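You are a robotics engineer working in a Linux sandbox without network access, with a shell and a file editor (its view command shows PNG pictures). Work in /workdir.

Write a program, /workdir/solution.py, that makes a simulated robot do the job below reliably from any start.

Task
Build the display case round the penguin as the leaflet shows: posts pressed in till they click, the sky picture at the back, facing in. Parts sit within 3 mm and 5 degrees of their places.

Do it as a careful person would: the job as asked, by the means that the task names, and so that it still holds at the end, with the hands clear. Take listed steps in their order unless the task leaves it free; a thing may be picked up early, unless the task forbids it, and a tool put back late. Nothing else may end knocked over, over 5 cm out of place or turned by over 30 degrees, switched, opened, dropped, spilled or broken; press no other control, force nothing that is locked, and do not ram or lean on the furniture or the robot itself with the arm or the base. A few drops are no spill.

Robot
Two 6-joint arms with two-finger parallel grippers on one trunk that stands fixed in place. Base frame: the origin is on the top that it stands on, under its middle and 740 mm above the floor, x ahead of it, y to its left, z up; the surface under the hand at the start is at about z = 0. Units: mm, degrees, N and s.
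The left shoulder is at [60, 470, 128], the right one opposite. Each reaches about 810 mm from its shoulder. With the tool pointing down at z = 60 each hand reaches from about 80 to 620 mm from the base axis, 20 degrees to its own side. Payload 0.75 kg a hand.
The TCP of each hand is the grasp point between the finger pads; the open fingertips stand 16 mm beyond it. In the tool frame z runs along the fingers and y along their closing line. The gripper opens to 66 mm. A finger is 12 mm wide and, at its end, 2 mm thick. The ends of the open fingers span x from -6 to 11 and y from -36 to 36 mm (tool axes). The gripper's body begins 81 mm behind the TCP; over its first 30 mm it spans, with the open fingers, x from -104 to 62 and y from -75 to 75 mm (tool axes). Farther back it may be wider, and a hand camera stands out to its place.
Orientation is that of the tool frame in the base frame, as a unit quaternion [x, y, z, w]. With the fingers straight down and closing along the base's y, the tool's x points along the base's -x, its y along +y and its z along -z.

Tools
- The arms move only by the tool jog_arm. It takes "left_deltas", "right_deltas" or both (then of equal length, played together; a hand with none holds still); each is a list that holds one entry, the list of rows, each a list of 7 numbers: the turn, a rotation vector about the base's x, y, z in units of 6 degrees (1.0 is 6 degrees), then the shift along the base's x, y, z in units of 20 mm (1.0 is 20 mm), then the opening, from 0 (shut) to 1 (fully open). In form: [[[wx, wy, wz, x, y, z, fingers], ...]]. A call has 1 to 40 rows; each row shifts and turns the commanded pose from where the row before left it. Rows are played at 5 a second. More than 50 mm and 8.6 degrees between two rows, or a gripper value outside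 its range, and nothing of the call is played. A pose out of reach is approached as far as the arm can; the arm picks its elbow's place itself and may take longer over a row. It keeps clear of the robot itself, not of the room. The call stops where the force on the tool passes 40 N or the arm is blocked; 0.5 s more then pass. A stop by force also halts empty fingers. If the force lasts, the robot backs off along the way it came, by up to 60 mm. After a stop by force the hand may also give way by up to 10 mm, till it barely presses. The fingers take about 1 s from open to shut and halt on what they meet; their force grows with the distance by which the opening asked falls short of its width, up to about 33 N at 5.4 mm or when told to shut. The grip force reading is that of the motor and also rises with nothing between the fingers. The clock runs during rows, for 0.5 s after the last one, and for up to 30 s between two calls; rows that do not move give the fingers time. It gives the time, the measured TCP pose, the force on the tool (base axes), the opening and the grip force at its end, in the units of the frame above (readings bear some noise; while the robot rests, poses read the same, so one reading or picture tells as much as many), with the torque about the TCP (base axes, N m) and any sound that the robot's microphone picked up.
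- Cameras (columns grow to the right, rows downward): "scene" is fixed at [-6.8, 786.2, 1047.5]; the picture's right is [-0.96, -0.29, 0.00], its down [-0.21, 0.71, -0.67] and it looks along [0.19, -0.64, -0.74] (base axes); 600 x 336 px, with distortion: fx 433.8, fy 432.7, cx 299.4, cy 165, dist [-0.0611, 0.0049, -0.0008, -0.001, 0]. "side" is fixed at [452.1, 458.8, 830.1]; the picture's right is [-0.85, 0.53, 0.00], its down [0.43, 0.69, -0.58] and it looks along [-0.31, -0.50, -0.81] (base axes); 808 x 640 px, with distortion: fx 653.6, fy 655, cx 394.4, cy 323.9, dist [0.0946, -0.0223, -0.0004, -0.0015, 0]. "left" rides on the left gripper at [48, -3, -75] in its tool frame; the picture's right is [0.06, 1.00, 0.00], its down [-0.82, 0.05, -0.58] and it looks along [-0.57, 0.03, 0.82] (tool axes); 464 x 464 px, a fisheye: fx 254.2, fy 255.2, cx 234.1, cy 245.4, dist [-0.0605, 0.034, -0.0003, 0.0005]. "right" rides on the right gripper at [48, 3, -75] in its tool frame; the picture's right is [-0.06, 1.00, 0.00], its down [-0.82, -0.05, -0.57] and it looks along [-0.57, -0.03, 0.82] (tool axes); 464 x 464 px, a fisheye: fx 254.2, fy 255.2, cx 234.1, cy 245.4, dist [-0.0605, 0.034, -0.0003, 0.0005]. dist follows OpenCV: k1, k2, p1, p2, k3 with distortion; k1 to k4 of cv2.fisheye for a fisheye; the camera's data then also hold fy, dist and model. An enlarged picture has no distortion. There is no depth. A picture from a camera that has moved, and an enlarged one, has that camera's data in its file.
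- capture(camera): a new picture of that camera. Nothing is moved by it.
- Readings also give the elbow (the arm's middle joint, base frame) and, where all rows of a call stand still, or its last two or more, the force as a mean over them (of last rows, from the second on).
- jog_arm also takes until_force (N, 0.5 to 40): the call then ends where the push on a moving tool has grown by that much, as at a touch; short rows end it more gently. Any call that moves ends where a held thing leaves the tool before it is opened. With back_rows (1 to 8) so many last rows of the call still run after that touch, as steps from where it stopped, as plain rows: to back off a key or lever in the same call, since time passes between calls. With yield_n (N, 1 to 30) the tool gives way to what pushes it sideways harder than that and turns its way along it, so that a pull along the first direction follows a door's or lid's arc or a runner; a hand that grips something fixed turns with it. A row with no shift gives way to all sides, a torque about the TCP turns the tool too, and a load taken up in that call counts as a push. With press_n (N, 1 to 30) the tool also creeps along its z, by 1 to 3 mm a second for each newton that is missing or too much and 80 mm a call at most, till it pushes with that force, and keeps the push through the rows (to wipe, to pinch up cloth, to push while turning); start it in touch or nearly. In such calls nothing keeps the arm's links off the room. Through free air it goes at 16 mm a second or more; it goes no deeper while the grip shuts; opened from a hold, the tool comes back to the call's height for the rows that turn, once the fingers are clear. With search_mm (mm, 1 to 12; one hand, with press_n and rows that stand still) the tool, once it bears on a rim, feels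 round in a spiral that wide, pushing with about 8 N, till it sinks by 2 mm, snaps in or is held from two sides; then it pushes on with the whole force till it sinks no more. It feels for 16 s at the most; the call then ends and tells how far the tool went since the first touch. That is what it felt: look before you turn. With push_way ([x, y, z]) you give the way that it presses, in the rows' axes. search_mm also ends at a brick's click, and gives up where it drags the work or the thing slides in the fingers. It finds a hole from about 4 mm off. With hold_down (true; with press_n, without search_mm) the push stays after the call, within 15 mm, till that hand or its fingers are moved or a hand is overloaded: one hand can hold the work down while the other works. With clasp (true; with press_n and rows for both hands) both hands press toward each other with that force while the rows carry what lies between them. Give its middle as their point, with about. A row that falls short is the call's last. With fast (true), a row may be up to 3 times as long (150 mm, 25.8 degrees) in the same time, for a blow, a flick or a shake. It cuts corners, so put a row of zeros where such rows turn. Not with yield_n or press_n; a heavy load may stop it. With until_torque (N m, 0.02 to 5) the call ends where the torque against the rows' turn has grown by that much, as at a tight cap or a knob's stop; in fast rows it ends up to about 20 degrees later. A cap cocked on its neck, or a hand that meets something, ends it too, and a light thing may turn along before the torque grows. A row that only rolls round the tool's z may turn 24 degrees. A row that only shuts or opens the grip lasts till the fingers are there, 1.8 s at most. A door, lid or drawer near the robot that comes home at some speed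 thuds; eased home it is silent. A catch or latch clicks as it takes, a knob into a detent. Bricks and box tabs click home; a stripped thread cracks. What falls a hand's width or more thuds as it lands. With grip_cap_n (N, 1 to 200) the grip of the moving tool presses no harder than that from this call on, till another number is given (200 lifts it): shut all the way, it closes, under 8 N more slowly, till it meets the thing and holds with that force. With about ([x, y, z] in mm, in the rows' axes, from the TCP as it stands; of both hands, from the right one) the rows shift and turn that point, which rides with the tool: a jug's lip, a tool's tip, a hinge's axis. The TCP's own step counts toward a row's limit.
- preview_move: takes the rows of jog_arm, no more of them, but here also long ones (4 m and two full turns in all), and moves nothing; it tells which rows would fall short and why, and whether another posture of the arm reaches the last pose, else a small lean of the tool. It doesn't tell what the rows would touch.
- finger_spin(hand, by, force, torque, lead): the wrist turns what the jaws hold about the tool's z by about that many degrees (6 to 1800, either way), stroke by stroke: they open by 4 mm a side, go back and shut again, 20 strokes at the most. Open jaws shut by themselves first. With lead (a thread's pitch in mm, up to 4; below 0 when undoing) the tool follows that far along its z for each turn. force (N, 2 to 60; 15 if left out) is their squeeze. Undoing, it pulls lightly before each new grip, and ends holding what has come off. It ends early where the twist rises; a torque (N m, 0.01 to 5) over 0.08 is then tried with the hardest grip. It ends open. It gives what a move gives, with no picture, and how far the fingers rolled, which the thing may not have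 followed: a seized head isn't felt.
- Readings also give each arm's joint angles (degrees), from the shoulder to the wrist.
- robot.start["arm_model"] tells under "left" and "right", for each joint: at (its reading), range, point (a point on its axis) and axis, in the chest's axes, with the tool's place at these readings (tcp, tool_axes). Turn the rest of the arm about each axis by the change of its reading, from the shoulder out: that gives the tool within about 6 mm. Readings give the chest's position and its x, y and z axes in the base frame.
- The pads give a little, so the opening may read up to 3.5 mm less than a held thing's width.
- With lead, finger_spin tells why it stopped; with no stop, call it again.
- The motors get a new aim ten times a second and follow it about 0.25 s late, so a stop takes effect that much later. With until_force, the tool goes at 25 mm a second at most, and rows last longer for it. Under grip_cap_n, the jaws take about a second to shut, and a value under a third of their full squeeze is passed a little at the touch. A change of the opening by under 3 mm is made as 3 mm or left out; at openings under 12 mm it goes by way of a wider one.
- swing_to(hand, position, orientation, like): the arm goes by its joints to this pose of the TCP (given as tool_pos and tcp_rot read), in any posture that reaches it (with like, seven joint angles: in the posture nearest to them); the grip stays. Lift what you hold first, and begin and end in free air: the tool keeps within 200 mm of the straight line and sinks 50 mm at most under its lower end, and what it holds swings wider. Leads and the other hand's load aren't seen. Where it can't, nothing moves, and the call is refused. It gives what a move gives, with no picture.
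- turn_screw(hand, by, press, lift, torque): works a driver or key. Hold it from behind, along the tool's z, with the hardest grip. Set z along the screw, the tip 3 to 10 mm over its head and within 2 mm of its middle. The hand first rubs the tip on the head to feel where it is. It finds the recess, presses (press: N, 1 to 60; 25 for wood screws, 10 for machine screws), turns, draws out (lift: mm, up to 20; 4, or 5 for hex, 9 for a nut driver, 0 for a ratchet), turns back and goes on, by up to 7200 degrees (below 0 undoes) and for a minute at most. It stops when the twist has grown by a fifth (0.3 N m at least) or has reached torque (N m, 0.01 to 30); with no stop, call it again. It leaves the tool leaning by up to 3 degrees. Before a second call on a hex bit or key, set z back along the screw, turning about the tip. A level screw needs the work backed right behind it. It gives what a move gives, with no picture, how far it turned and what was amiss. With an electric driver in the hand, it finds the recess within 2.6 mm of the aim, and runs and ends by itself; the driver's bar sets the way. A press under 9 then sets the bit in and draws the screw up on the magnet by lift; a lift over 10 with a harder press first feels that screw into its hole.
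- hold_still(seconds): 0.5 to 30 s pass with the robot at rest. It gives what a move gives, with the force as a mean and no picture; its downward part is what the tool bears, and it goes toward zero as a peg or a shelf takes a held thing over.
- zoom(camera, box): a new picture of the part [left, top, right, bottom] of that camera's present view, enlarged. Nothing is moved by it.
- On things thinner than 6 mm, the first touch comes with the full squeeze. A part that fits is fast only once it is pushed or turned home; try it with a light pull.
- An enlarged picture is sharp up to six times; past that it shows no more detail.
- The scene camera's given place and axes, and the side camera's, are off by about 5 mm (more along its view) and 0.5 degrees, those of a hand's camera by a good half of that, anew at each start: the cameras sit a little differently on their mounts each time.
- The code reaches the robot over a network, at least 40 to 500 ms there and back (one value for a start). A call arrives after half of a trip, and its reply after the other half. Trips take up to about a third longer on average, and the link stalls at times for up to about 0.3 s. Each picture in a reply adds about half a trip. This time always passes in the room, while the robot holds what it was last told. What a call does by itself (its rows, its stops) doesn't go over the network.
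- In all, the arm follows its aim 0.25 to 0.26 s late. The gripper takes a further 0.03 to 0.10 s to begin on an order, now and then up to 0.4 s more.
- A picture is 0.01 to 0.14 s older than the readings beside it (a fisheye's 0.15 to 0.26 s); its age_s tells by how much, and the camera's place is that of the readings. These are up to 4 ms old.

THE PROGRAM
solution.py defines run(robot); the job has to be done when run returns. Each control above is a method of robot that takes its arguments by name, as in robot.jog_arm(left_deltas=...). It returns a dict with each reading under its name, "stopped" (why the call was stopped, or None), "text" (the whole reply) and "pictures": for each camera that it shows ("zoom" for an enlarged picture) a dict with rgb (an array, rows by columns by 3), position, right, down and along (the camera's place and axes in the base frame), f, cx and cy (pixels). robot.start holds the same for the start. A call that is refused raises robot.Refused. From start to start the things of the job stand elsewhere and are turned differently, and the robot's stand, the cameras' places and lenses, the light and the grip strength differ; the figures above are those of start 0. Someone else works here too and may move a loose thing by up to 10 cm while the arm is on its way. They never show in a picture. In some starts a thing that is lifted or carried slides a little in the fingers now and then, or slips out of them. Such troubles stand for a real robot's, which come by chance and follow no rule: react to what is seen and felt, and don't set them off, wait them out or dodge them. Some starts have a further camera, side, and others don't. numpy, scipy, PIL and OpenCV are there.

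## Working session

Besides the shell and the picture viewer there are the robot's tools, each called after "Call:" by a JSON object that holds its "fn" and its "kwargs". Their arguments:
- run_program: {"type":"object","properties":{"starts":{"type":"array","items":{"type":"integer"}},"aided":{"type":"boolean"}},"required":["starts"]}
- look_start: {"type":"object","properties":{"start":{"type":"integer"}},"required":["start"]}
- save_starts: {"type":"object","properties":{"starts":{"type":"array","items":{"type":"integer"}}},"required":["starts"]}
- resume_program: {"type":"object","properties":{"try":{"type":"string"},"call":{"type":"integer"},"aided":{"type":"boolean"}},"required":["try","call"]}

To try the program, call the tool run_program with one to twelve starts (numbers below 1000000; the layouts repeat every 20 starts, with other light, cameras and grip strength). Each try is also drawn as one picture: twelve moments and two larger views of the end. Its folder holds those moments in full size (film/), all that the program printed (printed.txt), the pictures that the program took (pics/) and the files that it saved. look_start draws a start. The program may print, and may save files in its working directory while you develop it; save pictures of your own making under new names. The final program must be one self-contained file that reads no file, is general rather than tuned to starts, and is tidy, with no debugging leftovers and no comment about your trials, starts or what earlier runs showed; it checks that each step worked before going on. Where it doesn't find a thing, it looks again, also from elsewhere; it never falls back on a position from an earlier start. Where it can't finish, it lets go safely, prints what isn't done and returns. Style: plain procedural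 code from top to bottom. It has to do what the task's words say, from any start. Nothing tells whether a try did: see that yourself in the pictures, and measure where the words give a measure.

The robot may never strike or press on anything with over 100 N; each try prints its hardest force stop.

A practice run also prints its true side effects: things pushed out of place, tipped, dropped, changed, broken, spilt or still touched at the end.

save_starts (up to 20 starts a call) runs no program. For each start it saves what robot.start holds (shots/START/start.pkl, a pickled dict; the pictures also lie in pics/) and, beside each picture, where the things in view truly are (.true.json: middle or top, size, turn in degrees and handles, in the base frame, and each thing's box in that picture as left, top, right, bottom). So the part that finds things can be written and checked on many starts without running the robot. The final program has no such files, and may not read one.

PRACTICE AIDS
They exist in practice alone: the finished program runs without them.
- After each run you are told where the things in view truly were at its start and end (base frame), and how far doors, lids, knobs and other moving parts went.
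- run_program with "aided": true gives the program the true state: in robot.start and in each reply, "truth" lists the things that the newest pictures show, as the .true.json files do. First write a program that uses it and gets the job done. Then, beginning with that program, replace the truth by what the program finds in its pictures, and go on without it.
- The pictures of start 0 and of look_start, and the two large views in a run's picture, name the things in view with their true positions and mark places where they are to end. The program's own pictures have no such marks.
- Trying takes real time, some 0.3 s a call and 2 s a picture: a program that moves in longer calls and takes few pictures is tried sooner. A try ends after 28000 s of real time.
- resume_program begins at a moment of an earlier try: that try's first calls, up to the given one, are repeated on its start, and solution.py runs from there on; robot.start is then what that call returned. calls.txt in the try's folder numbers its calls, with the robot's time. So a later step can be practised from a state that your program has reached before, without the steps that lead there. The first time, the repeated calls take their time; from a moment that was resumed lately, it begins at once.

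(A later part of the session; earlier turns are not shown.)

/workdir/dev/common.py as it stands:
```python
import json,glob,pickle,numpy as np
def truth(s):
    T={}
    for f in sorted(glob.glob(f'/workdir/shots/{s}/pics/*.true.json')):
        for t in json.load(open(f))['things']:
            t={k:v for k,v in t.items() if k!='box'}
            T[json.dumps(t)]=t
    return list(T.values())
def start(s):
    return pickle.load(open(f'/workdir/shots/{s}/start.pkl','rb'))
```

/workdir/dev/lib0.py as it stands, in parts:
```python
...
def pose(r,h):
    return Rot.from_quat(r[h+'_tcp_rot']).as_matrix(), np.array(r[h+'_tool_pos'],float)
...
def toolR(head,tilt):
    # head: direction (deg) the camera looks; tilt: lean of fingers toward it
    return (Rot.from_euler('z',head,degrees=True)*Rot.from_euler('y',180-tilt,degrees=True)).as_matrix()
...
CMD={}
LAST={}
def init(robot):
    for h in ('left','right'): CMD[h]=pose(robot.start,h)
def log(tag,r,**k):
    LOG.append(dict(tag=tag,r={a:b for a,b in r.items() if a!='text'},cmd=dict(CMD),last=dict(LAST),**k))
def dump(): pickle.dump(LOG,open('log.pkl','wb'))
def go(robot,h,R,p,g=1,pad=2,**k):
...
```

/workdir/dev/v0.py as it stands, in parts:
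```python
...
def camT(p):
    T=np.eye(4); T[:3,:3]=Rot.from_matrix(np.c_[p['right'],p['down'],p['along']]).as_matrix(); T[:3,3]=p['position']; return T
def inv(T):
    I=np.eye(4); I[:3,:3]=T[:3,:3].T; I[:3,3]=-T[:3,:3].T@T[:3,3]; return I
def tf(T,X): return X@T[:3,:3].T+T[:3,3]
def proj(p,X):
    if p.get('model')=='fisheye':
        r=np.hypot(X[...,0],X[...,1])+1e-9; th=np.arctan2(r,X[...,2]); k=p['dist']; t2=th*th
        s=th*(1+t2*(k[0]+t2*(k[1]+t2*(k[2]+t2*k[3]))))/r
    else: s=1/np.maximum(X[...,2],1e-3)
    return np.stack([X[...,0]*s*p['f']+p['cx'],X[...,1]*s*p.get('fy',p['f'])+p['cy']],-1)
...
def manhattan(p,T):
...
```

View /workdir/dev/t.png

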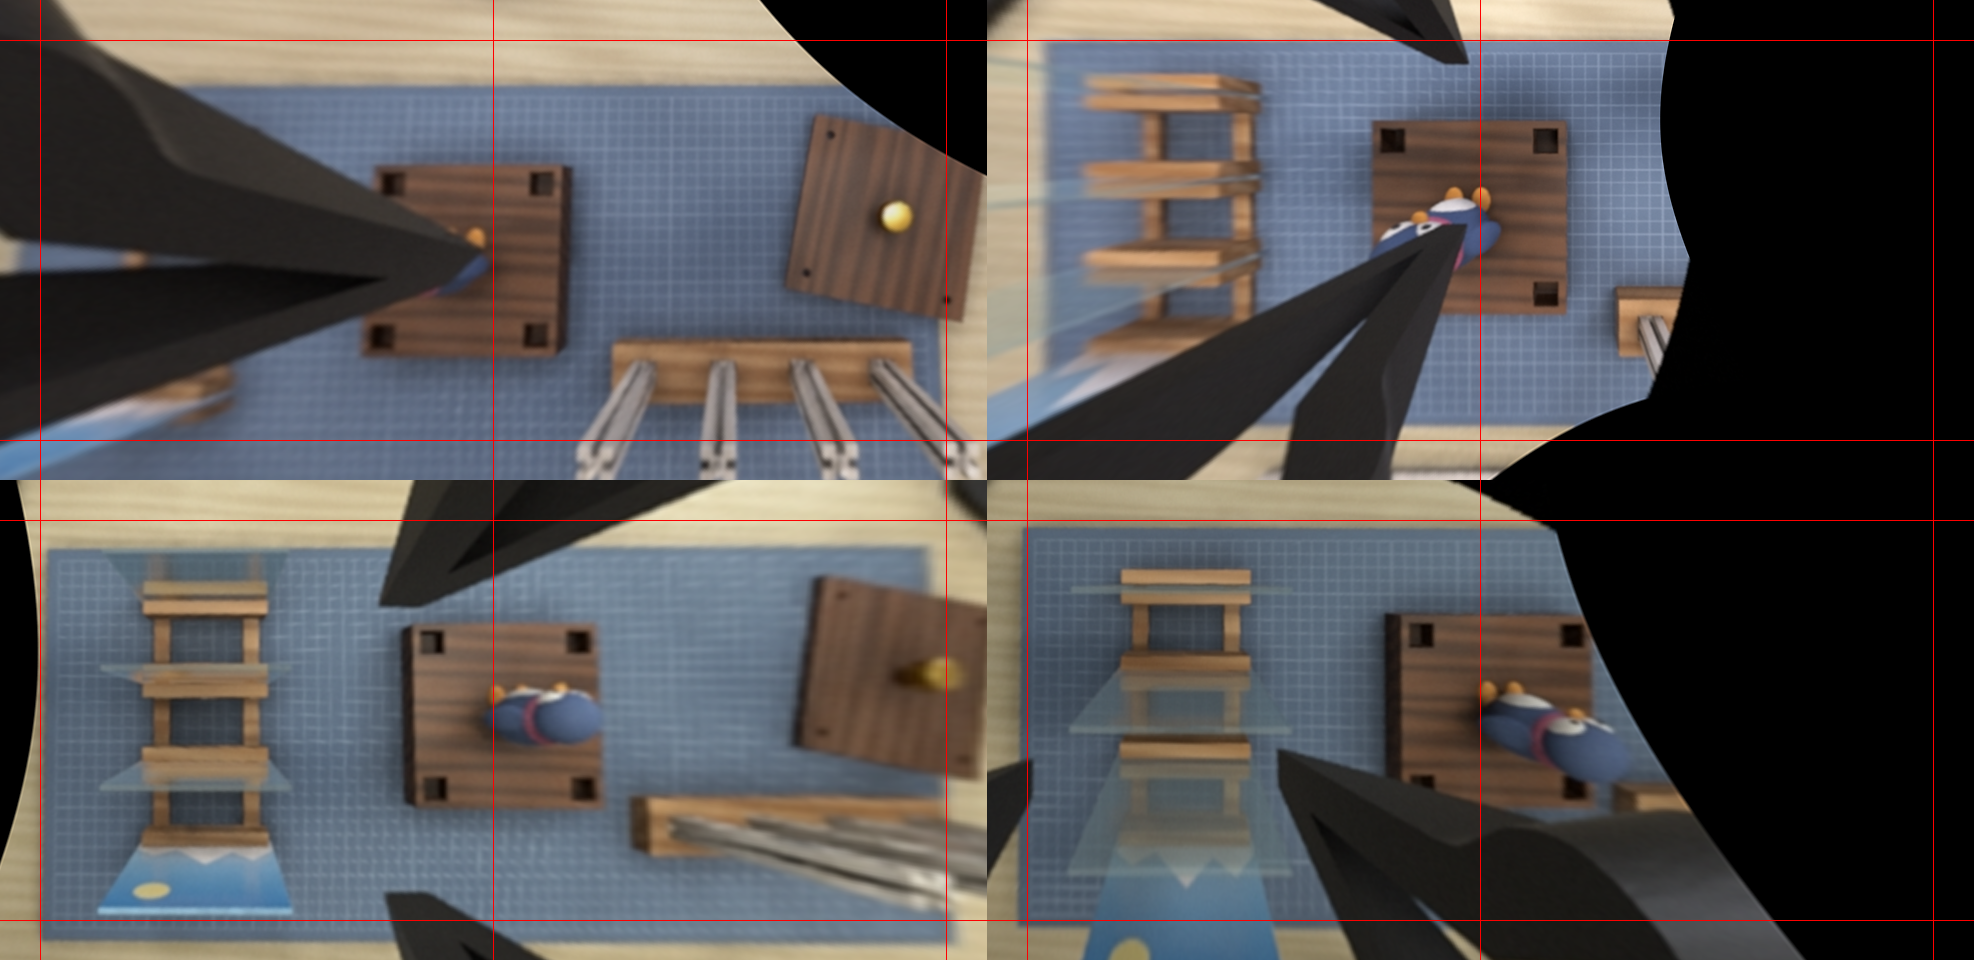

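```bash
cd /workdir/dev; cat > v1.py <<'E'
from v0 import *
from scipy.ndimage import gaussian_filter1d
BOXES=np.array([[-66,-66,9,66,66,27],[-28,-32,27,26,32,99],[62,95,9,98,320,25],[-100,-262,9,110,-168,31],[93,-264,9,97,-166,122],[71,116,9,89,299,140]],float)
def hidden(P,eye,boxes,shrink=-1):
    d=eye-P; d=np.where(np.abs(d)<1e-6,1e-6,d)
    a=(boxes[:,None,:3]+shrink-P)/d; b=(boxes[:,None,3:]-shrink-P)/d
    lo=np.minimum(a,b).max(2); hi=np.maximum(a,b).min(2)
    return ((hi>np.maximum(lo,0))&(lo<1)).any(0)
def samp(img,uv):
    sh=uv.shape[:-1]; m=uv.reshape(sh[0],-1,2).astype(np.float32)
    out=[cv2.remap(img,m[i:i+30000,:,0],m[i:i+30000,:,1],cv2.INTER_LINEAR,borderValue=0) for i in range(0,len(m),30000)]
    return np.concatenate(out).reshape(sh+img.shape[2:])
def blueness(p):
    f=p['rgb'].astype(np.float32); return (f[...,2]-f[...,0])/(f[...,2]+f[...,0]+10), f.max(2)
def coarse(p,T,rng=(48,48,12),step=(4,4,6)):
    b,v=blueness(p); cls=np.clip((b-.04)/.08,-1,1)*(v>50); cls=cv2.GaussianBlur(cls,(0,0),1)
    pts=[];w=[]
    for (x0,y0,x1,y1,z,s) in [(-130,-340,170,340,9,1),(-66,-66,66,66,27,-1),(-66,-66,66,66,9,-1),(62,95,98,320,24,-1),(62,95,98,320,9,-1)]:
        for d in (-8,-3,3,8):
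            xs=np.arange(x0-d,x1+d,10); ys=np.arange(y0-d,y1+d,10)
            q=[(x,y,z) for x in xs for y in (y0-d,y1+d)]+[(x,y,z) for y in ys for x in (x0-d,x1+d)]
            pts+=q; w+=[s if d<0 else -s]*len(q)
    P=np.array(pts,float); w=np.array(w,float)
    ok=(w<0)|~hidden(P,T[:3,3],BOXES); P=P[ok]; w=w[ok]
    w=w/np.linalg.norm(P-T[:3,3],axis=1)
    g=np.stack(np.meshgrid(*[np.arange(-r,r+.1,s) for r,s in zip(rng,step)]),-1).reshape(-1,3)
    X=(P[None]-T[:3,3]-g[:,None])@T[:3,:3]
    sc=samp(cls,proj(p,X))@w
    T=T.copy(); T[:3,3]+=g[sc.argmax()]; return T
gx,gy=np.meshgrid(np.arange(-120,161,10.),np.arange(-330,331,10.),indexing='ij')
G=np.stack([gx,gy,gx*0+9],-1)
GP=np.r_[(G[:-1]+[5,0,0]).reshape(-1,3),(G[:,:-1]+[0,5,0]).reshape(-1,3)]
GD=np.r_[np.tile([1.,0,0],(G[:-1].size//3,1)),np.tile([0,1.,0],(G[:,:-1].size//3,1))]
def gridfit(p,T,iters=5,verbose=False):
    img=p['rgb'].astype(np.float32); T=T.copy()
    ok=~hidden(GP,T[:3,3],BOXES,-2); P=GP[ok]; D=GD[ok]; N=np.cross([0,0,1],D)
    for it in range(iters):
        Ti=inv(T); uv=proj(p,tf(Ti,P)); 
        tt=proj(p,tf(Ti,P+D))-uv; nn=np.c_[-tt[:,1],tt[:,0]]; nn/=np.linalg.norm(nn,axis=1)[:,None]
        sc=((proj(p,tf(Ti,P+N))-uv)*nn).sum(1)
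        ok=(np.abs(sc)>.55)&(uv>4).all(1)&(uv<460).all(1)&(tf(Ti,P)[:,2]>5)
        s=np.arange(-5,5.01,.25); k=np.linspace(-3,3,7)
        Q=P[ok,None,None]+N[ok,None,None]*s[None,:,None,None]+D[ok,None,None]*k[None,None,:,None]
        pr=samp(img,proj(p,tf(Ti,Q))).mean(2)
        blue=((pr[...,2]-pr[...,0])/(pr[...,2]+pr[...,0]+10)).min(1)>.04
        g=np.log(pr[...,:2].mean(2)+10); r=-gaussian_filter1d(g,3.2,axis=1,order=2,mode='nearest')
        j=r[:,3:-3].argmax(1)+3; i=np.arange(len(j)); a,b,c=r[i,j-1],r[i,j],r[i,j+1]
        off=s[j]+.25*np.clip(.5*(a-c)/(a-2*b+c-1e-9),-1,1)
        good=blue&(b>3e-4)&(pr.max((1,2))>45)
        res=(off*sc[ok])[good]; P1=P[ok][good]; n1=nn[ok][good]; uv1=uv[ok][good]
        J=np.zeros((len(P1),6))
        for q in range(6):
            d=np.zeros(6); d[q]=1e-4 if q<3 else 1e-2
            J[:,q]=((proj(p,tf(inv(upd(T,d)),P1))-uv1)*n1).sum(1)/d[q]
        x=np.zeros(6); m=np.abs(sc[ok][good])
        for sg in ([2,1.5,1,1,.6] if it<2 else [.6,.4,.3,.3]):
            e=res-J@x; w=1/(1+(e/m/sg)**2)**2
            H=J.T@(J*w[:,None]); x=np.linalg.solve(H+np.diag([1,1,1,1e-4,1e-4,1e-4]),J.T@(w*res))
        T=upd(T,x)
    e=res-J@x; inl=np.abs(e/m)<.5; s2=np.sqrt(np.mean(e[inl]**2))
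    return T,dict(n=len(e),inl=round(inl.mean(),2),rms=round(s2,3),sd=np.sqrt(np.diag(np.linalg.inv(H)))*s2*[57.3,57.3,57.3,1,1,1])
def upd(T,x):
    T=T.copy(); T[:3,:3]=Rot.from_rotvec(x[:3]).as_matrix()@T[:3,:3]; T[:3,3]+=x[3:]; return T
def draw(p,T,lines,scale=2):
    im=cv2.resize(p['rgb'][:,:,::-1],None,fx=scale,fy=scale,interpolation=cv2.INTER_CUBIC).copy()
    for A,B in lines:
        Q=np.linspace(A,B,max(2,int(np.linalg.norm(np.subtract(A,B))/3))); X=tf(inv(T),Q); uv=(proj(p,X)[X[:,2]>5]+.5)*scale-.5
        for q in uv:
            if np.abs(q).max()<5000: cv2.circle(im,tuple(int(v) for v in np.round(q*8)),6,(0,255,0),-1,cv2.LINE_AA,3)
    return im
def rect(x0,y0,x1,y1,z):
    c=[(x0,y0,z),(x1,y0,z),(x1,y1,z),(x0,y1,z)]; return [(c[i],c[(i+1)%4]) for i in range(4)]
E
cat > t2.py <<'E'
from v1 import *
import time
L=pickle.load(open('/workdir/runs/006_start4/log.pkl','rb'))
ims=[]; out={}
for i,e in enumerate(L):
    for k,p in e['r']['pictures'].items():
        t=time.time()
        T0=camT(p); T0[:3,3]-=[275,0,0]
        if k=='zoom':
            T1=E@T0; T,info=gridfit(p,T1,4); print('      zoom',np.degrees(Rot.from_matrix(T[:3,:3]@T1[:3,:3].T).as_rotvec()),T[:3,3]-T1[:3,3],info); out[i]=T; continue
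        T1=coarse(p,manhattan(p,T0)); T,info=gridfit(p,T1); E=T@inv(T0); out[i]=T
        print(i,e['tag'],np.degrees(Rot.from_matrix(T[:3,:3]@T0[:3,:3].T).as_rotvec()),T[:3,3]-T0[:3,3],'c',T[:3,3]-T1[:3,3],info,round(time.time()-t,1))
        ims.append(draw(p,T,rect(-130,-340,170,340,9)+rect(-66,-66,66,66,27)+rect(62,95,98,320,24),1))
cv2.imwrite('t.png',np.vstack([np.hstack(ims[i:i+4]) for i in range(1,17,4)]))
pickle.dump(out,open('poses6.pkl','wb'))
E
python3 t2.py
```

```text
0 a [ 0.51 -1.28  0.39] [-0.66  3.57  4.35] c [35.34 -4.43 10.35] {'n': 926, 'inl': np.float64(0.9), 'rms': np.float64(0.142), 'sd': array([0.03, 0.03, 0.01, 0.17, 0.16, 0.06])} 0.6
1 b [ 0.62 -1.28  0.27] [2.56 1.74 4.88] c [ 2.56  1.74 -1.12] {'n': 1340, 'inl': np.float64(0.88), 'rms': np.float64(0.176), 'sd': array([0.02, 0.02, 0.  , 0.1 , 0.09, 0.04])} 0.4
      zoom [-0.49  0.04 -0.07] [-0.32  2.72 -1.29] {'n': 105, 'inl': np.float64(0.97), 'rms': np.float64(0.498), 'sd': array([0.19, 0.2 , 0.03, 0.97, 0.88, 0.24])}
      zoom [ 0.34 -0.04 -0.05] [-0.8  -1.3  -0.14] {'n': 71, 'inl': np.float64(0.97), 'rms': np.float64(0.307), 'sd': array([0.11, 0.14, 0.03, 0.71, 0.5 , 0.27])}
4 c [ 1.13 -1.07  0.02] [3.35 2.06 4.42] c [-0.65 -1.94 -1.58] {'n': 822, 'inl': np.float64(0.83), 'rms': np.float64(0.179), 'sd': array([0.04, 0.03, 0.01, 0.16, 0.17, 0.1 ])} 0.4
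      zoom [-0.55  0.21 -0.1 ] [ 0.35  3.17 -0.68] {'n': 84, 'inl': np.float64(0.99), 'rms': np.float64(0.462), 'sd': array([0.24, 0.2 , 0.02, 0.93, 1.12, 0.2 ])}
      zoom [ 0.31  0.04 -0.05] [-0.6  -1.11 -0.64] {'n': 83, 'inl': np.float64(0.99), 'rms': np.float64(0.342), 'sd': array([0.07, 0.06, 0.02, 0.34, 0.29, 0.24])}
7 d [ 1.73  0.02 -0.39] [ 1.56  3.33 -1.23] c [ 5.56 -4.67 -1.23] {'n': 666, 'inl': np.float64(0.91), 'rms': np.float64(0.145), 'sd': array([0.02, 0.02, 0.01, 0.08, 0.07, 0.08])} 0.4
      zoom [ 0.19  0.01 -0.12] [-0.11 -0.79 -0.06] {'n': 301, 'inl': np.float64(1.0), 'rms': np.float64(0.229), 'sd': array([0.01, 0.01, 0.01, 0.06, 0.03, 0.07])}
      zoom [-0.13 -0.03 -0.11] [-0.21  0.52 -0.71] {'n': 164, 'inl': np.float64(0.99), 'rms': np.float64(0.317), 'sd': array([0.05, 0.04, 0.02, 0.15, 0.15, 0.15])}
10 e [ 0.26 -0.76 -0.75] [1.02 2.32 0.84] c [-2.98 -1.68  0.84] {'n': 495, 'inl': np.float64(0.92), 'rms': np.float64(0.149), 'sd': array([0.02, 0.01, 0.01, 0.04, 0.05, 0.04])} 0.3
      zoom [ 0.25  0.09 -0.05] [ 0.02 -0.37  0.48] {'n': 45, 'inl': np.float64(0.96), 'rms': np.float64(0.398), 'sd': array([0.11, 0.18, 0.05, 0.51, 0.24, 0.27])}
12 f [-0.05 -0.84 -0.52] [0.57 2.71 1.58] c [-3.43 -5.29 -4.42] {'n': 416, 'inl': np.float64(0.88), 'rms': np.float64(0.149), 'sd': array([0.03, 0.02, 0.01, 0.08, 0.07, 0.11])} 0.5
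      zoom [-0.16 -0.14  0.08] [-0.94  0.49 -0.58] {'n': 73, 'inl': np.float64(0.96), 'rms': np.float64(0.365), 'sd': array([0.11, 0.07, 0.05, 0.27, 0.22, 0.34])}
14 g [ 0.27 -0.86 -0.44] [0.58 2.14 0.37] c [ 0.58 -5.86 -5.63] {'n': 552, 'inl': np.float64(0.94), 'rms': np.float64(0.161), 'sd': array([0.03, 0.01, 0.01, 0.06, 0.07, 0.09])} 0.3
      zoom [ 0.04  0.13 -0.11] [0.17 0.12 0.01] {'n': 80, 'inl': np.float64(0.96), 'rms': np.float64(0.418), 'sd': array([0.12, 0.07, 0.05, 0.29, 0.25, 0.34])}
16 h [ 0.02 -1.19 -0.26] [2.32 1.13 5.71] c [-1.68  1.13 -0.29] {'n': 831, 'inl': np.float64(0.9), 'rms': np.float64(0.171), 'sd': array([0.01, 0.01, 0.  , 0.04, 0.04, 0.02])} 0.4
      zoom [ 0.32  2.82 -0.12] [ 8.25 -0.91 -1.1 ] {'n': 10, 'inl': np.float64(1.0), 'rms': np.float64(0.223), 'sd': array([    0.69,     0.79, 24902.62,  2121.57, 13762.76,     3.91])}
18 i [ 0.85 -1.09 -0.02] [0.52 3.98 3.58] c [-3.48 -4.02 -2.42] {'n': 587, 'inl': np.float64(0.94), 'rms': np.float64(0.158), 'sd': array([0.03, 0.04, 0.01, 0.2 , 0.15, 0.1 ])} 0.4
19 j [ 0.77 -0.97 -0.55] [0.38 3.4  3.61] c [-3.62 -4.6  -2.39] {'n': 455, 'inl': np.float64(0.96), 'rms': np.float64(0.142), 'sd': array([0.02, 0.02, 0.01, 0.09, 0.06, 0.05])} 0.4
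      zoom [-0.    1.78 -0.46] [5.68 0.84 2.18] {'n': 12, 'inl': np.float64(0.92), 'rms': np.float64(0.16), 'sd': array([0.7 , 0.75, 0.12, 2.48, 2.37, 1.44])}
21 k [-2.82 -2.54  0.47] [-2.5   3.91  7.18] c [13.5   3.91  1.18] {'n': 1058, 'inl': np.float64(0.79), 'rms': np.float64(0.167), 'sd': array([0.02, 0.03, 0.01, 0.19, 0.15, 0.04])} 0.7
22 l [-3.47 -0.61  2.63] [-2.94 -2.54  1.66] c [1.06 9.46 1.66] {'n': 621, 'inl': np.float64(0.81), 'rms': np.float64(0.151), 'sd': array([0.02, 0.02, 0.01, 0.09, 0.08, 0.07])} 0.4
      zoom [-0.17 -0.01 -0.1 ] [0.08 0.61 0.07] {'n': 415, 'inl': np.float64(0.97), 'rms': np.float64(0.188), 'sd': array([0.02, 0.02, 0.01, 0.07, 0.07, 0.07])}
24 m [-3.21 -1.26  2.65] [-1.25 -3.87  1.76] c [2.75 4.13 1.76] {'n': 530, 'inl': np.float64(0.81), 'rms': np.float64(0.157), 'sd': array([0.02, 0.02, 0.01, 0.1 , 0.09, 0.07])} 0.4
      zoom [-0.08  0.   -0.09] [ 0.11  0.15 -0.18] {'n': 384, 'inl': np.float64(0.99), 'rms': np.float64(0.139), 'sd': array([0.01, 0.01, 0.  , 0.04, 0.05, 0.05])}
26 n [-2.49 -3.35  1.37] [-0.2   6.38  2.32] c [3.8  2.38 2.32] {'n': 861, 'inl': np.float64(0.87), 'rms': np.float64(0.19), 'sd': array([0.02, 0.03, 0.01, 0.15, 0.13, 0.06])} 0.4
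      zoom [-0.07  0.13 -0.03] [ 0.36 -0.17 -0.2 ] {'n': 298, 'inl': np.float64(0.98), 'rms': np.float64(0.145), 'sd': array([0.02, 0.03, 0.  , 0.13, 0.09, 0.03])}
28 o [-1.01 -3.66  1.9 ] [-3.64  3.21  2.32] c [16.36 -4.79 14.32] {'n': 743, 'inl': np.float64(0.9), 'rms': np.float64(0.178), 'sd': array([0.03, 0.03, 0.01, 0.11, 0.13, 0.11])} 0.5
      zoom [-0.1   0.04 -0.05] [ 0.26  0.26 -0.07] {'n': 558, 'inl': np.float64(0.98), 'rms': np.float64(0.147), 'sd': array([0.01, 0.01, 0.  , 0.03, 0.03, 0.04])}
30 p [-2.44 -5.59  1.49] [-16.85  -1.46  -9.5 ] c [15.15 -1.46  2.5 ] {'n': 730, 'inl': np.float64(0.41), 'rms': np.float64(0.164), 'sd': array([0.05, 0.04, 0.02, 0.2 , 0.21, 0.13])} 0.4
31 q [-1.13 -4.3   0.92] [-6.11  9.38  2.12] c [ 1.89 -2.62 -3.88] {'n': 722, 'inl': np.float64(0.87), 'rms': np.float64(0.168), 'sd': array([0.02, 0.04, 0.01, 0.16, 0.15, 0.11])} 0.4
```

View /workdir/dev/t.png

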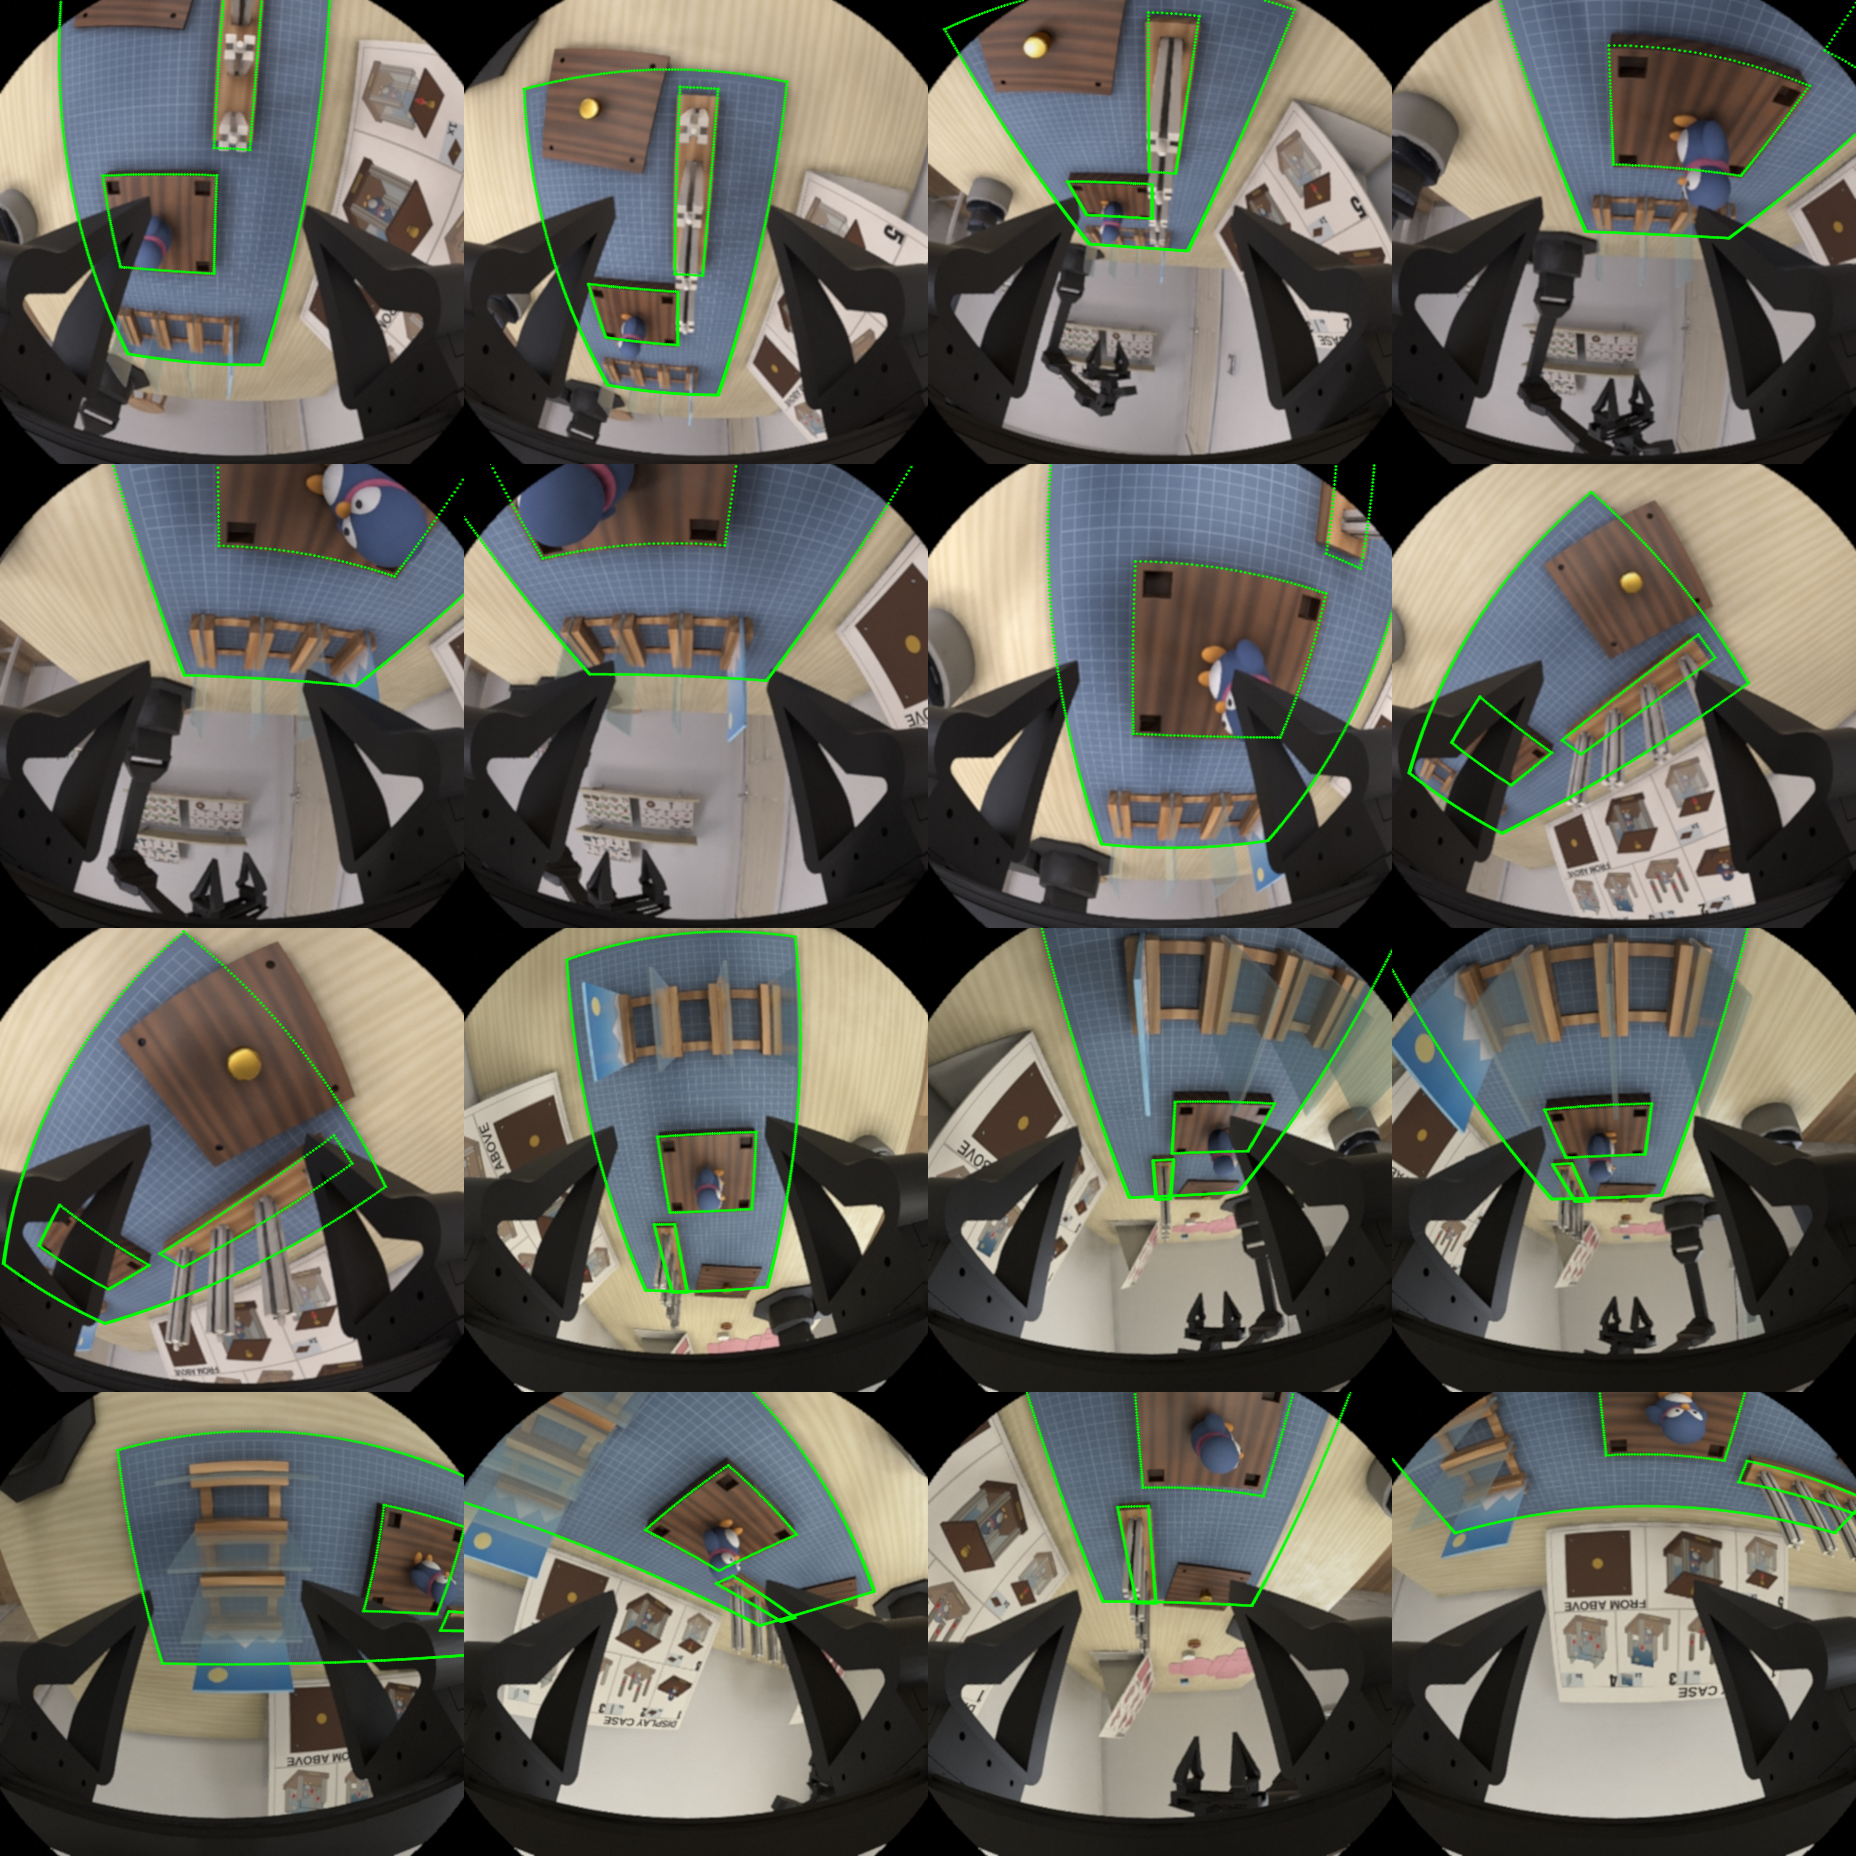

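```bash
cd /workdir/dev; python3 - <<'E'
s=open('v1.py').read()
s=s.replace("    return T,dict(n=len(e),","    RES.append((P1,D[ok][good],e/sc[ok][good],m,uv1,n1,e))\n    return T,dict(n=len(e),").replace("def gridfit","RES=[]\ndef gridfit").replace("inl=round(inl.mean(),2),rms=round(s2,3)","inl=round(float(inl.mean()),2),rms=round(float(s2),3)")
open('v1.py','w').write(s)
E
cat > t3.py <<'E'
from v1 import *
L=pickle.load(open('/workdir/runs/006_start4/log.pkl','rb')); out=pickle.load(open('poses6.pkl','rb'))
for dx,dy in [(0,0),(-.5,-.5),(.5,.5),(-.5,0),(0,-.5)]:
    rm=[];dz=[]
    RES.clear()
    for i,e in enumerate(L):
        for k,p in e['r']['pictures'].items():
            if i in (30,17,20): continue
            p=dict(p); p['cx']+=dx; p['cy']+=dy
            T0=camT(p); T0[:3,3]-=[275,0,0]
            T,info=gridfit(p,out[i],3)
            if k=='zoom':
                T1=E@T0
                if info['n']>200: dz.append(np.r_[np.degrees(Rot.from_matrix(T1[:3,:3].T@T[:3,:3]).as_rotvec()),(T[:3,3]-T1[:3,3])@T1[:3,:3]])
            else: E=T@inv(T0); rm.append(info['rms'])
    print(dx,dy,np.mean(rm),np.mean(dz,0),np.std(dz,0))
    if (dx,dy)==(-.5,-.5):
        P,D,e,m=[np.concatenate([r[j] for r in RES]) for j in range(4)]
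        N=np.cross([0,0,1],D)
        for ax in (0,1):
            s=np.abs(N[:,ax])>.5; v=P[s,ax]; ee=(e*N[:,ax])[s]; w=(m[s]**2)*(np.abs(ee)<.6)
            print([(int(u),round(float(np.sum((ee*w)[v==u])/np.sum(w[v==u])),2)) for u in np.unique(v)])
E
python3 t3.py
```

```text
0 0 0.16199999999999998 [ 0.13 -0.09  0.01 -0.08  0.11  0.45] [0.04 0.02 0.03 0.05 0.13 0.19]
-0.5 -0.5 0.16262499999999996 [ 0.12 -0.05 -0.    0.08  0.33  0.66] [0.05 0.04 0.03 0.13 0.16 0.19]
[(-120, -0.0), (-110, -0.01), (-100, -0.03), (-90, -0.06), (-80, 0.11), (-70, -0.05), (-60, -0.04), (-50, -0.03), (-40, -0.03), (-30, 0.14), (-20, -0.03), (-10, -0.03), (0, -0.04), (10, -0.03), (20, 0.12), (30, -0.05), (40, -0.03), (50, -0.01), (60, -0.04), (70, 0.17), (80, -0.02), (90, -0.02), (100, -0.01), (110, -0.05), (120, 0.14), (130, -0.03), (140, -0.01), (150, -0.01), (160, -0.01)]
[(-330, -0.03), (-320, 0.11), (-310, -0.03), (-300, 0.12), (-290, -0.04), (-280, 0.11), (-270, -0.01), (-260, 0.21), (-250, -0.04), (-240, -0.06), (-230, -0.14), (-220, -0.11), (-210, 0.13), (-200, -0.11), (-190, -0.15), (-180, -0.07), (-170, -0.04), (-160, -0.0), (-150, 0.1), (-140, -0.05), (-130, 0.15), (-120, -0.09), (-110, 0.24), (-100, -0.07), (-90, 0.03), (-80, -0.09), (-70, 0.01), (-60, 0.24), (-50, -0.03), (-40, -0.07), (-30, 0.0), (-20, -0.11), (-10, 0.09), (0, -0.02), (10, 0.01), (20, 0.05), (30, 0.0), (40, 0.12), (50, -0.01), (60, 0.05), (70, -0.04), (80, 0.0), (90, 0.19), (100, 0.01), (110, -0.12), (120, -0.06), (130, -0.11), (140, 0.16), (150, -0.1), (160, -0.04), (170, -0.04), (180, -0.05), (190, 0.1), (200, -0.04), (210, 0.09), (220, -0.03), (230, 0.07), (240, 0.14), (250, 0.04), (260, -0.03), (270, 0.0), (280, -0.06), (290, 0.26), (300, -0.05), (310, -0.02), (320, 0.0), (330, 0.11)]
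0.5 0.5 0.16199999999999998 [ 0.15 -0.12  0.02 -0.26 -0.12  0.23] [0.06 0.03 0.04 0.1  0.14 0.26]
-0.5 0 0.162125 [ 0.13 -0.04  0.    0.04  0.08  0.43] [0.05 0.04 0.02 0.12 0.17 0.23]
0 -0.5 0.1623125 [ 0.12 -0.09  0.   -0.06  0.35  0.67] [0.04 0.01 0.03 0.08 0.12 0.15]
```

```bash
cd /workdir/dev; cat > kin.py <<'E'
from v0 import *
JJ=[0,1,3,4,5,6]
def arm(start,h):
    m=start['arm_model'][h]; T=np.eye(4); T[:3,:3]=Rot.from_matrix(np.array(m['tool_axes']).T).as_matrix(); T[:3,3]=np.array(m['tcp'])+[0,0,128]
    a=np.array(m['axis'])[JJ]; a/=np.linalg.norm(a,axis=1)[:,None]
    return dict(q0=np.radians(m['at'])[JJ],a=a,p=np.array(m['point'])[JJ]+[0,0,128],T=T)
def fk(A,q):
    M=np.eye(4); ax=[];pt=[]
    for j in range(6):
        ax.append(M[:3,:3]@A['a'][j]); pt.append(tf(M,A['p'][j]))
        E=np.eye(4); E[:3,:3]=Rot.from_rotvec(A['a'][j]*(q[j]-A['q0'][j])).as_matrix(); E[:3,3]=A['p'][j]-E[:3,:3]@A['p'][j]; M=M@E
    T=M@A['T']; ax=np.array(ax); pt=np.array(pt)
    return T,np.r_[ax.T,np.cross(ax,T[:3,3]-pt).T],ax,pt
def dif(A,B): return np.r_[Rot.from_matrix(A[:3,:3]@B[:3,:3].T).as_rotvec(),A[:3,3]-B[:3,3]]
def ik(A,T,q):
    q=q.copy()
    for _ in range(20):
        F,J,_,_=fk(A,q); q+=np.clip(np.linalg.solve(J,dif(T,F)),-.3,.3)
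    return q
def toolT(r,h):
    T=np.eye(4); T[:3,:3]=Rot.from_quat(r[h+'_tcp_rot']).as_matrix(); T[:3,3]=r[h+'_tool_pos']; return T
DEG=np.array([57.296]*3+[1]*3)
E
cat > t4.py <<'E'
from kin import *
from common import start
S=start(4)
L=pickle.load(open('/workdir/runs/006_start4/log.pkl','rb')); out=pickle.load(open('poses6.pkl','rb'))
for i,e in enumerate(L):
    h=e['hand']
    if h not in e['r']['pictures'] or i==30: continue
    A=arm(S,h); p=e['r']['pictures'][h]; q=np.radians(e['last'][h+'_joint angles'])[JJ]; Tr=toolT(e['last'],h)
    M=inv(toolT(S,h))@camT(S['pictures'][h])
    Tt=out[i].copy(); Tt[:3,3]+=[275,0,0]
    q1=ik(A,camT(p)@inv(M),q); q2=ik(A,Tt@inv(M),q)
    print(e['tag'],'fk-read',dif(fk(A,q)[0],Tr)*DEG,'moved',dif(camT(p)@inv(M),Tr)*DEG,'dq',np.degrees(q2-q1),'q',np.degrees(q).round())
print(M)
E
python3 t4.py
```

```text
a fk-read [ 0.1  -0.04  0.06  0.46  0.39  0.12] moved [-0.07 -0.   -0.   -0.11  0.1   0.11] dq [ 0.17 -0.69 -0.05 -1.36  0.44  0.38] q [56.  6. 77.  0. 98. 11.]
b fk-read [ 0.07 -0.05 -0.12 -0.18 -0.41  0.26] moved [-0.04  0.08  0.   -0.81  0.46  0.21] dq [-0.03 -0.   -0.85 -1.39  0.53  0.14] q [ 51.  24.  62.   1.  95. -39.]
c fk-read [-0.04  0.06  0.01  0.04  0.08 -0.5 ] moved [-0.12  0.15 -0.03 -0.78  0.57 -0.16] dq [-0.04  0.14 -0.85 -1.55  0.48  0.12] q [ 35.   2.  94.   1.  86. -55.]
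d fk-read [-0.    0.   -0.04  0.16 -0.04  0.07] moved [-0.09  0.16 -0.14 -0.71  0.77 -0.24] dq [ 0.05  0.35 -0.39 -1.84  0.08  0.35] q [  8.  -8. 115.  42.  73. -95.]
e fk-read [-0.02  0.01 -0.01  0.23  0.05  0.02] moved [-0.11  0.18 -0.02 -0.51  0.84  0.09] dq [-0.14 -0.36  0.21 -0.6   0.26 -0.61] q [ 60.   1. 116.  39.  32. -58.]
f fk-read [-0.08 -0.07 -0.04  0.46 -0.02  0.18] moved [-0.17  0.12 -0.11 -0.78  0.64  0.34] dq [-0.04 -0.62  0.61 -0.34 -0.2  -0.69] q [ 67.  17.  94.  27.  35. -41.]
g fk-read [-0.07  0.06  0.07 -0.42  0.25  0.19] moved [-0.14  0.18  0.04 -0.92  1.21  0.15] dq [-0.01 -0.38  0.5  -0.58 -0.22 -0.53] q [ 55.  26.  79.  32.  45. -52.]
h fk-read [ 0.02 -0.08 -0.02  0.1  -0.21  0.32] moved [-0.06  0.04  0.01 -0.73  0.4  -0.02] dq [ 0.01 -0.5  -0.32 -1.15  0.42  0.01] q [ 70.  26.  77.   1.  77. -20.]
i fk-read [-0.02 -0.05 -0.17 -0.15 -0.17 -0.07] moved [-0.06  0.   -0.08 -0.08  0.26 -0.13] dq [-0.05 -0.6  -0.17 -1.38  0.58  0.07] q [ 44. -16. 112.   1.  84.  -1.]
j fk-read [ 0.06 -0.02 -0.04  0.1  -0.14  0.24] moved [-0.03  0.05  0.   -0.3   0.1  -0.1 ] dq [ 0.09 -0.76 -0.04 -1.33  0.64  0.05] q [ 44. -12. 126.   0.  66.  -1.]
k fk-read [-0.02 -0.02 -0.16 -0.11 -0.04 -0.13] moved [ 0.04 -0.03 -0.02 -1.08 -0.53  0.11] dq [ 1.85  0.85 -2.02 -3.68  2.11  0.95] q [ 55.   5.  79.   1.  97. -34.]
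l fk-read [-0.05 -0.16  0.03  0.29  0.08  0.09] moved [-0.01 -0.12  0.08 -0.88 -0.35  0.2 ] dq [ 1.06 -0.26 -0.38 -3.86  1.59  0.37] q [ 24.  -1. 107.  36.  65. -79.]
m fk-read [ 0.03 -0.06  0.08 -0.05  0.21 -0.09] moved [ 0.06 -0.09  0.07 -1.11 -0.36  0.22] dq [ 1.1  -0.22 -0.5  -3.84  1.65  0.41] q [ 35. -20. 126.  34.  58. -69.]
n fk-read [ 0.   -0.02 -0.02  0.22 -0.12  0.22] moved [ 0.03 -0.03  0.1   0.28  0.11  0.26] dq [ 2.48  1.12 -2.09 -4.2   1.27  1.6 ] q [ 55. -10. 108.  -0.  82.  56.]
o fk-read [-0.07  0.09  0.1  -0.32  0.37  0.04] moved [-0.1  -0.01  0.11 -0.5  -0.    0.44] dq [ 2.45  0.44 -0.65 -4.41  1.1   1.32] q [ 78. -15. 118. -24.  49.  44.]
q fk-read [ 0.01  0.   -0.03  0.56 -0.41 -0.16] moved [ 0.01 -0.    0.07  0.69 -0.11  0.26] dq [ 2.36  1.58 -2.15 -4.53  1.5   0.77] q [ 76.  13.  78. -34.  81.  79.]
[[ -0.06  -0.82  -0.57  47.84]
 [  1.    -0.05  -0.04   2.07]
 [  0.    -0.57   0.82 -75.95]
 [  0.     0.     0.     1.  ]]
```

```bash
cd /workdir/dev; cat > t5.py <<'E'
from kin import *
from common import start
S=start(4)
L=pickle.load(open('/workdir/runs/006_start4/log.pkl','rb'))
for i,e in enumerate(L):
    h=e['hand']
    if h not in e['r']['pictures']: continue
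    A=arm(S,h); p=e['r']['pictures'][h]; q=np.radians(e['last'][h+'_joint angles'])[JJ]; Tr=toolT(e['last'],h)
    M=inv(toolT(S,h))@camT(S['pictures'][h])
    C=np.eye(4); C[:3,:3],C[:3,3]=e['cmd'][h]
    q1=ik(A,Tr,q); qc=ik(A,C,q); J=fk(A,q1)[1]
    tau=J.T@np.r_[np.array(e['last'][h+'_moment'])*1000,e['last'][h+'_wrist_force']]/1000
    print(e['tag'],'cmd-read',np.degrees(qc-q1),'tau',tau,'F',e['last'][h+'_wrist_force'])
E
python3 t5.py
cd ..; cat dev/lib0.py dev/v0.py > solution.py; grep -v '^from v0' dev/kin.py >> solution.py; cat >> solution.py <<'E'
def run(robot):
    init(robot); t0=time.time(); S=robot.start
    P=np.array([t['centre'] for t in robot.start['truth'] if t['name']=='penguin plinth'][0]); P[2]=0
    A={h:arm(S,h) for h in ('left','right')}
    def upd(r): LAST.update({a:b for a,b in r.items() if a!='pictures'})
    def shot(h,tag,boxes=(),hold=1.):
        if hold: upd(robot.hold_still(seconds=hold))
        r=robot.capture(camera=h); log(tag,r,hand=h)
        cam=r['pictures'][h]
        for X,half in boxes:
            uv=np.clip(proj(cam,tf(inv(camT(cam)),np.array(X)+P)),half,464-half)
            r=robot.zoom(camera=h,box=[float(x) for x in (*(uv-half),*(uv+half))]); log(tag+'z',r,hand=h,box=(*(uv-half),*(uv+half)))
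    def dither(h,amp,seq,rep=1):
        C=np.eye(4); C[:3,:3],C[:3,3]=CMD[h]; q=ik(A[h],C,np.radians(LAST[h+'_joint angles'])[JJ]); J=fk(A[h],q)[1]
        d=J@np.radians(amp); d=np.r_[np.degrees(d[:3])/6,d[3:]/20]
        s=np.diff(np.r_[0,np.repeat(seq,rep),0,0])
        upd(robot.jog_arm(**{h+'_deltas':[[[*map(float,d*x),1] for x in s]]}))
    go(robot,'right',toolR(45,0),[230,-330,300])
    h='left'; R=toolR(-90,40); p=P+[-52,-52,170]
    go(robot,h,toolR(-45,0),P+[0,150,260]); go(robot,h,R,p)
    for i in range(8):
        upd(robot.hold_still(seconds=.5 if i<5 else 3)); print('creep',LAST['clock'],pose(LAST,h)[1]-p,LAST['left_mean force'])
    for k,d in enumerate(np.r_[np.eye(3),-np.eye(3)]):
        go(robot,h,R,p+d*15); go(robot,h,R,p); shot(h,f'from{k}')
        seq=[(-.75)**i for i in range(9)]
        dither(h,np.array([.5,-.6,1,2,1,1]),seq,1+k%2); shot(h,f'dith{k}')
    for j in range(6):
        for sg in (1,-1):
            a=np.zeros(6); a[j]=sg*(2 if j<3 else 6)
            dither(h,a,[.5,1,1,1,.5]); shot(h,f'j{j}{sg}')
    go(robot,h,R,P+[-52,52,170]); go(robot,h,R,P+[-52,52,130]); shot(h,'e',[([-52,52,27],45),([0,30,27],110)])
    go(robot,h,toolR(-45,10),P+[-52,52,150]); shot(h,'e2',[([-52,52,27],45),([0,0,27],110)])
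    go(robot,h,toolR(0,10),P+[-40,0,150]); shot(h,'e3',[([-52,52,27],45),([-52,-52,27],45),([0,0,27],110)])
    go(robot,h,toolR(0,10),P+[40,100,190]); shot(h,'e4',[([80,125,27],60),([80,125,135],40)])
    go(robot,h,toolR(0,30),P+[20,280,130]); shot(h,'e5',[([80,290,27],60),([80,290,135],40),([80,290,80],110)])
    go(robot,h,toolR(-45,0),P+[-20,280,280])
    h='right'
    go(robot,h,toolR(90,0),P+[0,-200,250]); shot(h,'k',[([0,-215,20],110)])
    go(robot,h,toolR(90,35),P+[-25,-215,180]); shot(h,'m',[([-25,-263,70],80)])
    go(robot,h,toolR(45,20),P+[-100,-260,170]); shot(h,'m2',[([-50,-215,40],80)])
    dump()
E
```

```text
a cmd-read [ 0.46  0.04 -0.11 -0.48 -0.03  0.17] tau [-0.2   0.42  1.63 -0.09  0.91 -0.01] F [-2.4, 4.5, -3.1]
b cmd-read [ 0.22 -0.31  0.18 -0.91 -0.8   0.16] tau [ 0.41  0.9   2.03  0.18  1.23 -0.01] F [-4.8, 4.7, -3.1]
c cmd-read [ 0.3  -1.35  1.09 -0.76 -1.39  0.36] tau [ 0.12 -0.02 -1.67  0.07 -1.08  0.  ] F [4.6, -3.7, 1.4]
d cmd-read [ 0.23 -1.05  1.01 -0.1  -1.24 -0.51] tau [-0.56  0.13 -1.39  0.23 -1.02 -0.02] F [4.9, -1.0, 0.4]
e cmd-read [ 0.58  0.46  0.21 -1.28 -1.3   1.45] tau [-0.28 -0.66 -0.83  0.06 -0.22 -0.01] F [1.0, -0.5, 1.7]
f cmd-read [ 0.55  0.32 -0.96 -1.67 -0.34  1.5 ] tau [ 0.64  0.09  1.56 -0.06  0.9   0.01] F [-2.9, 4.9, -0.4]
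g cmd-read [ 0.46  0.15  0.18 -1.05 -0.92  0.89] tau [ 0.05 -1.36 -1.12  0.15 -0.23 -0.06] F [0.5, -0.8, 2.5]
h cmd-read [ 0.42  0.48 -0.11 -0.8  -0.14  0.28] tau [-0.22 -0.7  -0.6  -0.05 -0.08  0.  ] F [0.7, -0.6, 1.6]
i cmd-read [ 0.12 -0.4   0.83 -0.62 -0.43  0.21] tau [ 0.12 -0.02 -1.38  0.03 -0.97 -0.03] F [2.9, -3.3, 0.9]
j cmd-read [ 0.31  1.06  0.23 -0.56 -0.71  0.45] tau [ 0.06 -0.39 -0.63  0.03 -0.1   0.  ] F [0.4, -0.7, 1.6]
k cmd-read [ 0.93 -0.15  0.54 -1.25 -1.44  0.14] tau [0.37 0.5  1.67 0.12 1.04 0.01] F [-3.5, -3.4, -2.6]
l cmd-read [ 0.61 -0.11  1.17 -0.19 -2.42 -0.55] tau [-0.22 -0.61 -0.95  0.17 -0.22 -0.  ] F [1.5, 0.3, 2.1]
m cmd-read [ 1.19 -0.46  1.04 -0.65 -2.68  0.29] tau [-0.12  0.05 -1.01  0.19 -0.56  0.01] F [2.4, 2.5, 0.7]
n cmd-read [ 0.09  0.81 -0.24  0.13 -0.35 -0.04] tau [ 0.02  0.17  1.04 -0.02  0.48 -0.03] F [-1.6, -2.4, -1.5]
o cmd-read [ 0.46  0.07  0.12 -0.95  0.02  0.91] tau [ 0.29  0.04 -1.27 -0.   -0.75  0.07] F [0.6, 4.2, 0.9]
p cmd-read [ 0.71 -0.54  0.78 -1.34 -1.86  0.58] tau [ 0.29  0.48  1.57 -0.2   1.02 -0.01] F [-3.1, -4.2, -2.1]
q cmd-read [-0.09  0.77 -1.1   0.03  0.36  0.17] tau [-0.43  0.66  1.59  0.37  0.9  -0.02] F [-1.1, -4.4, -2.6]
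```

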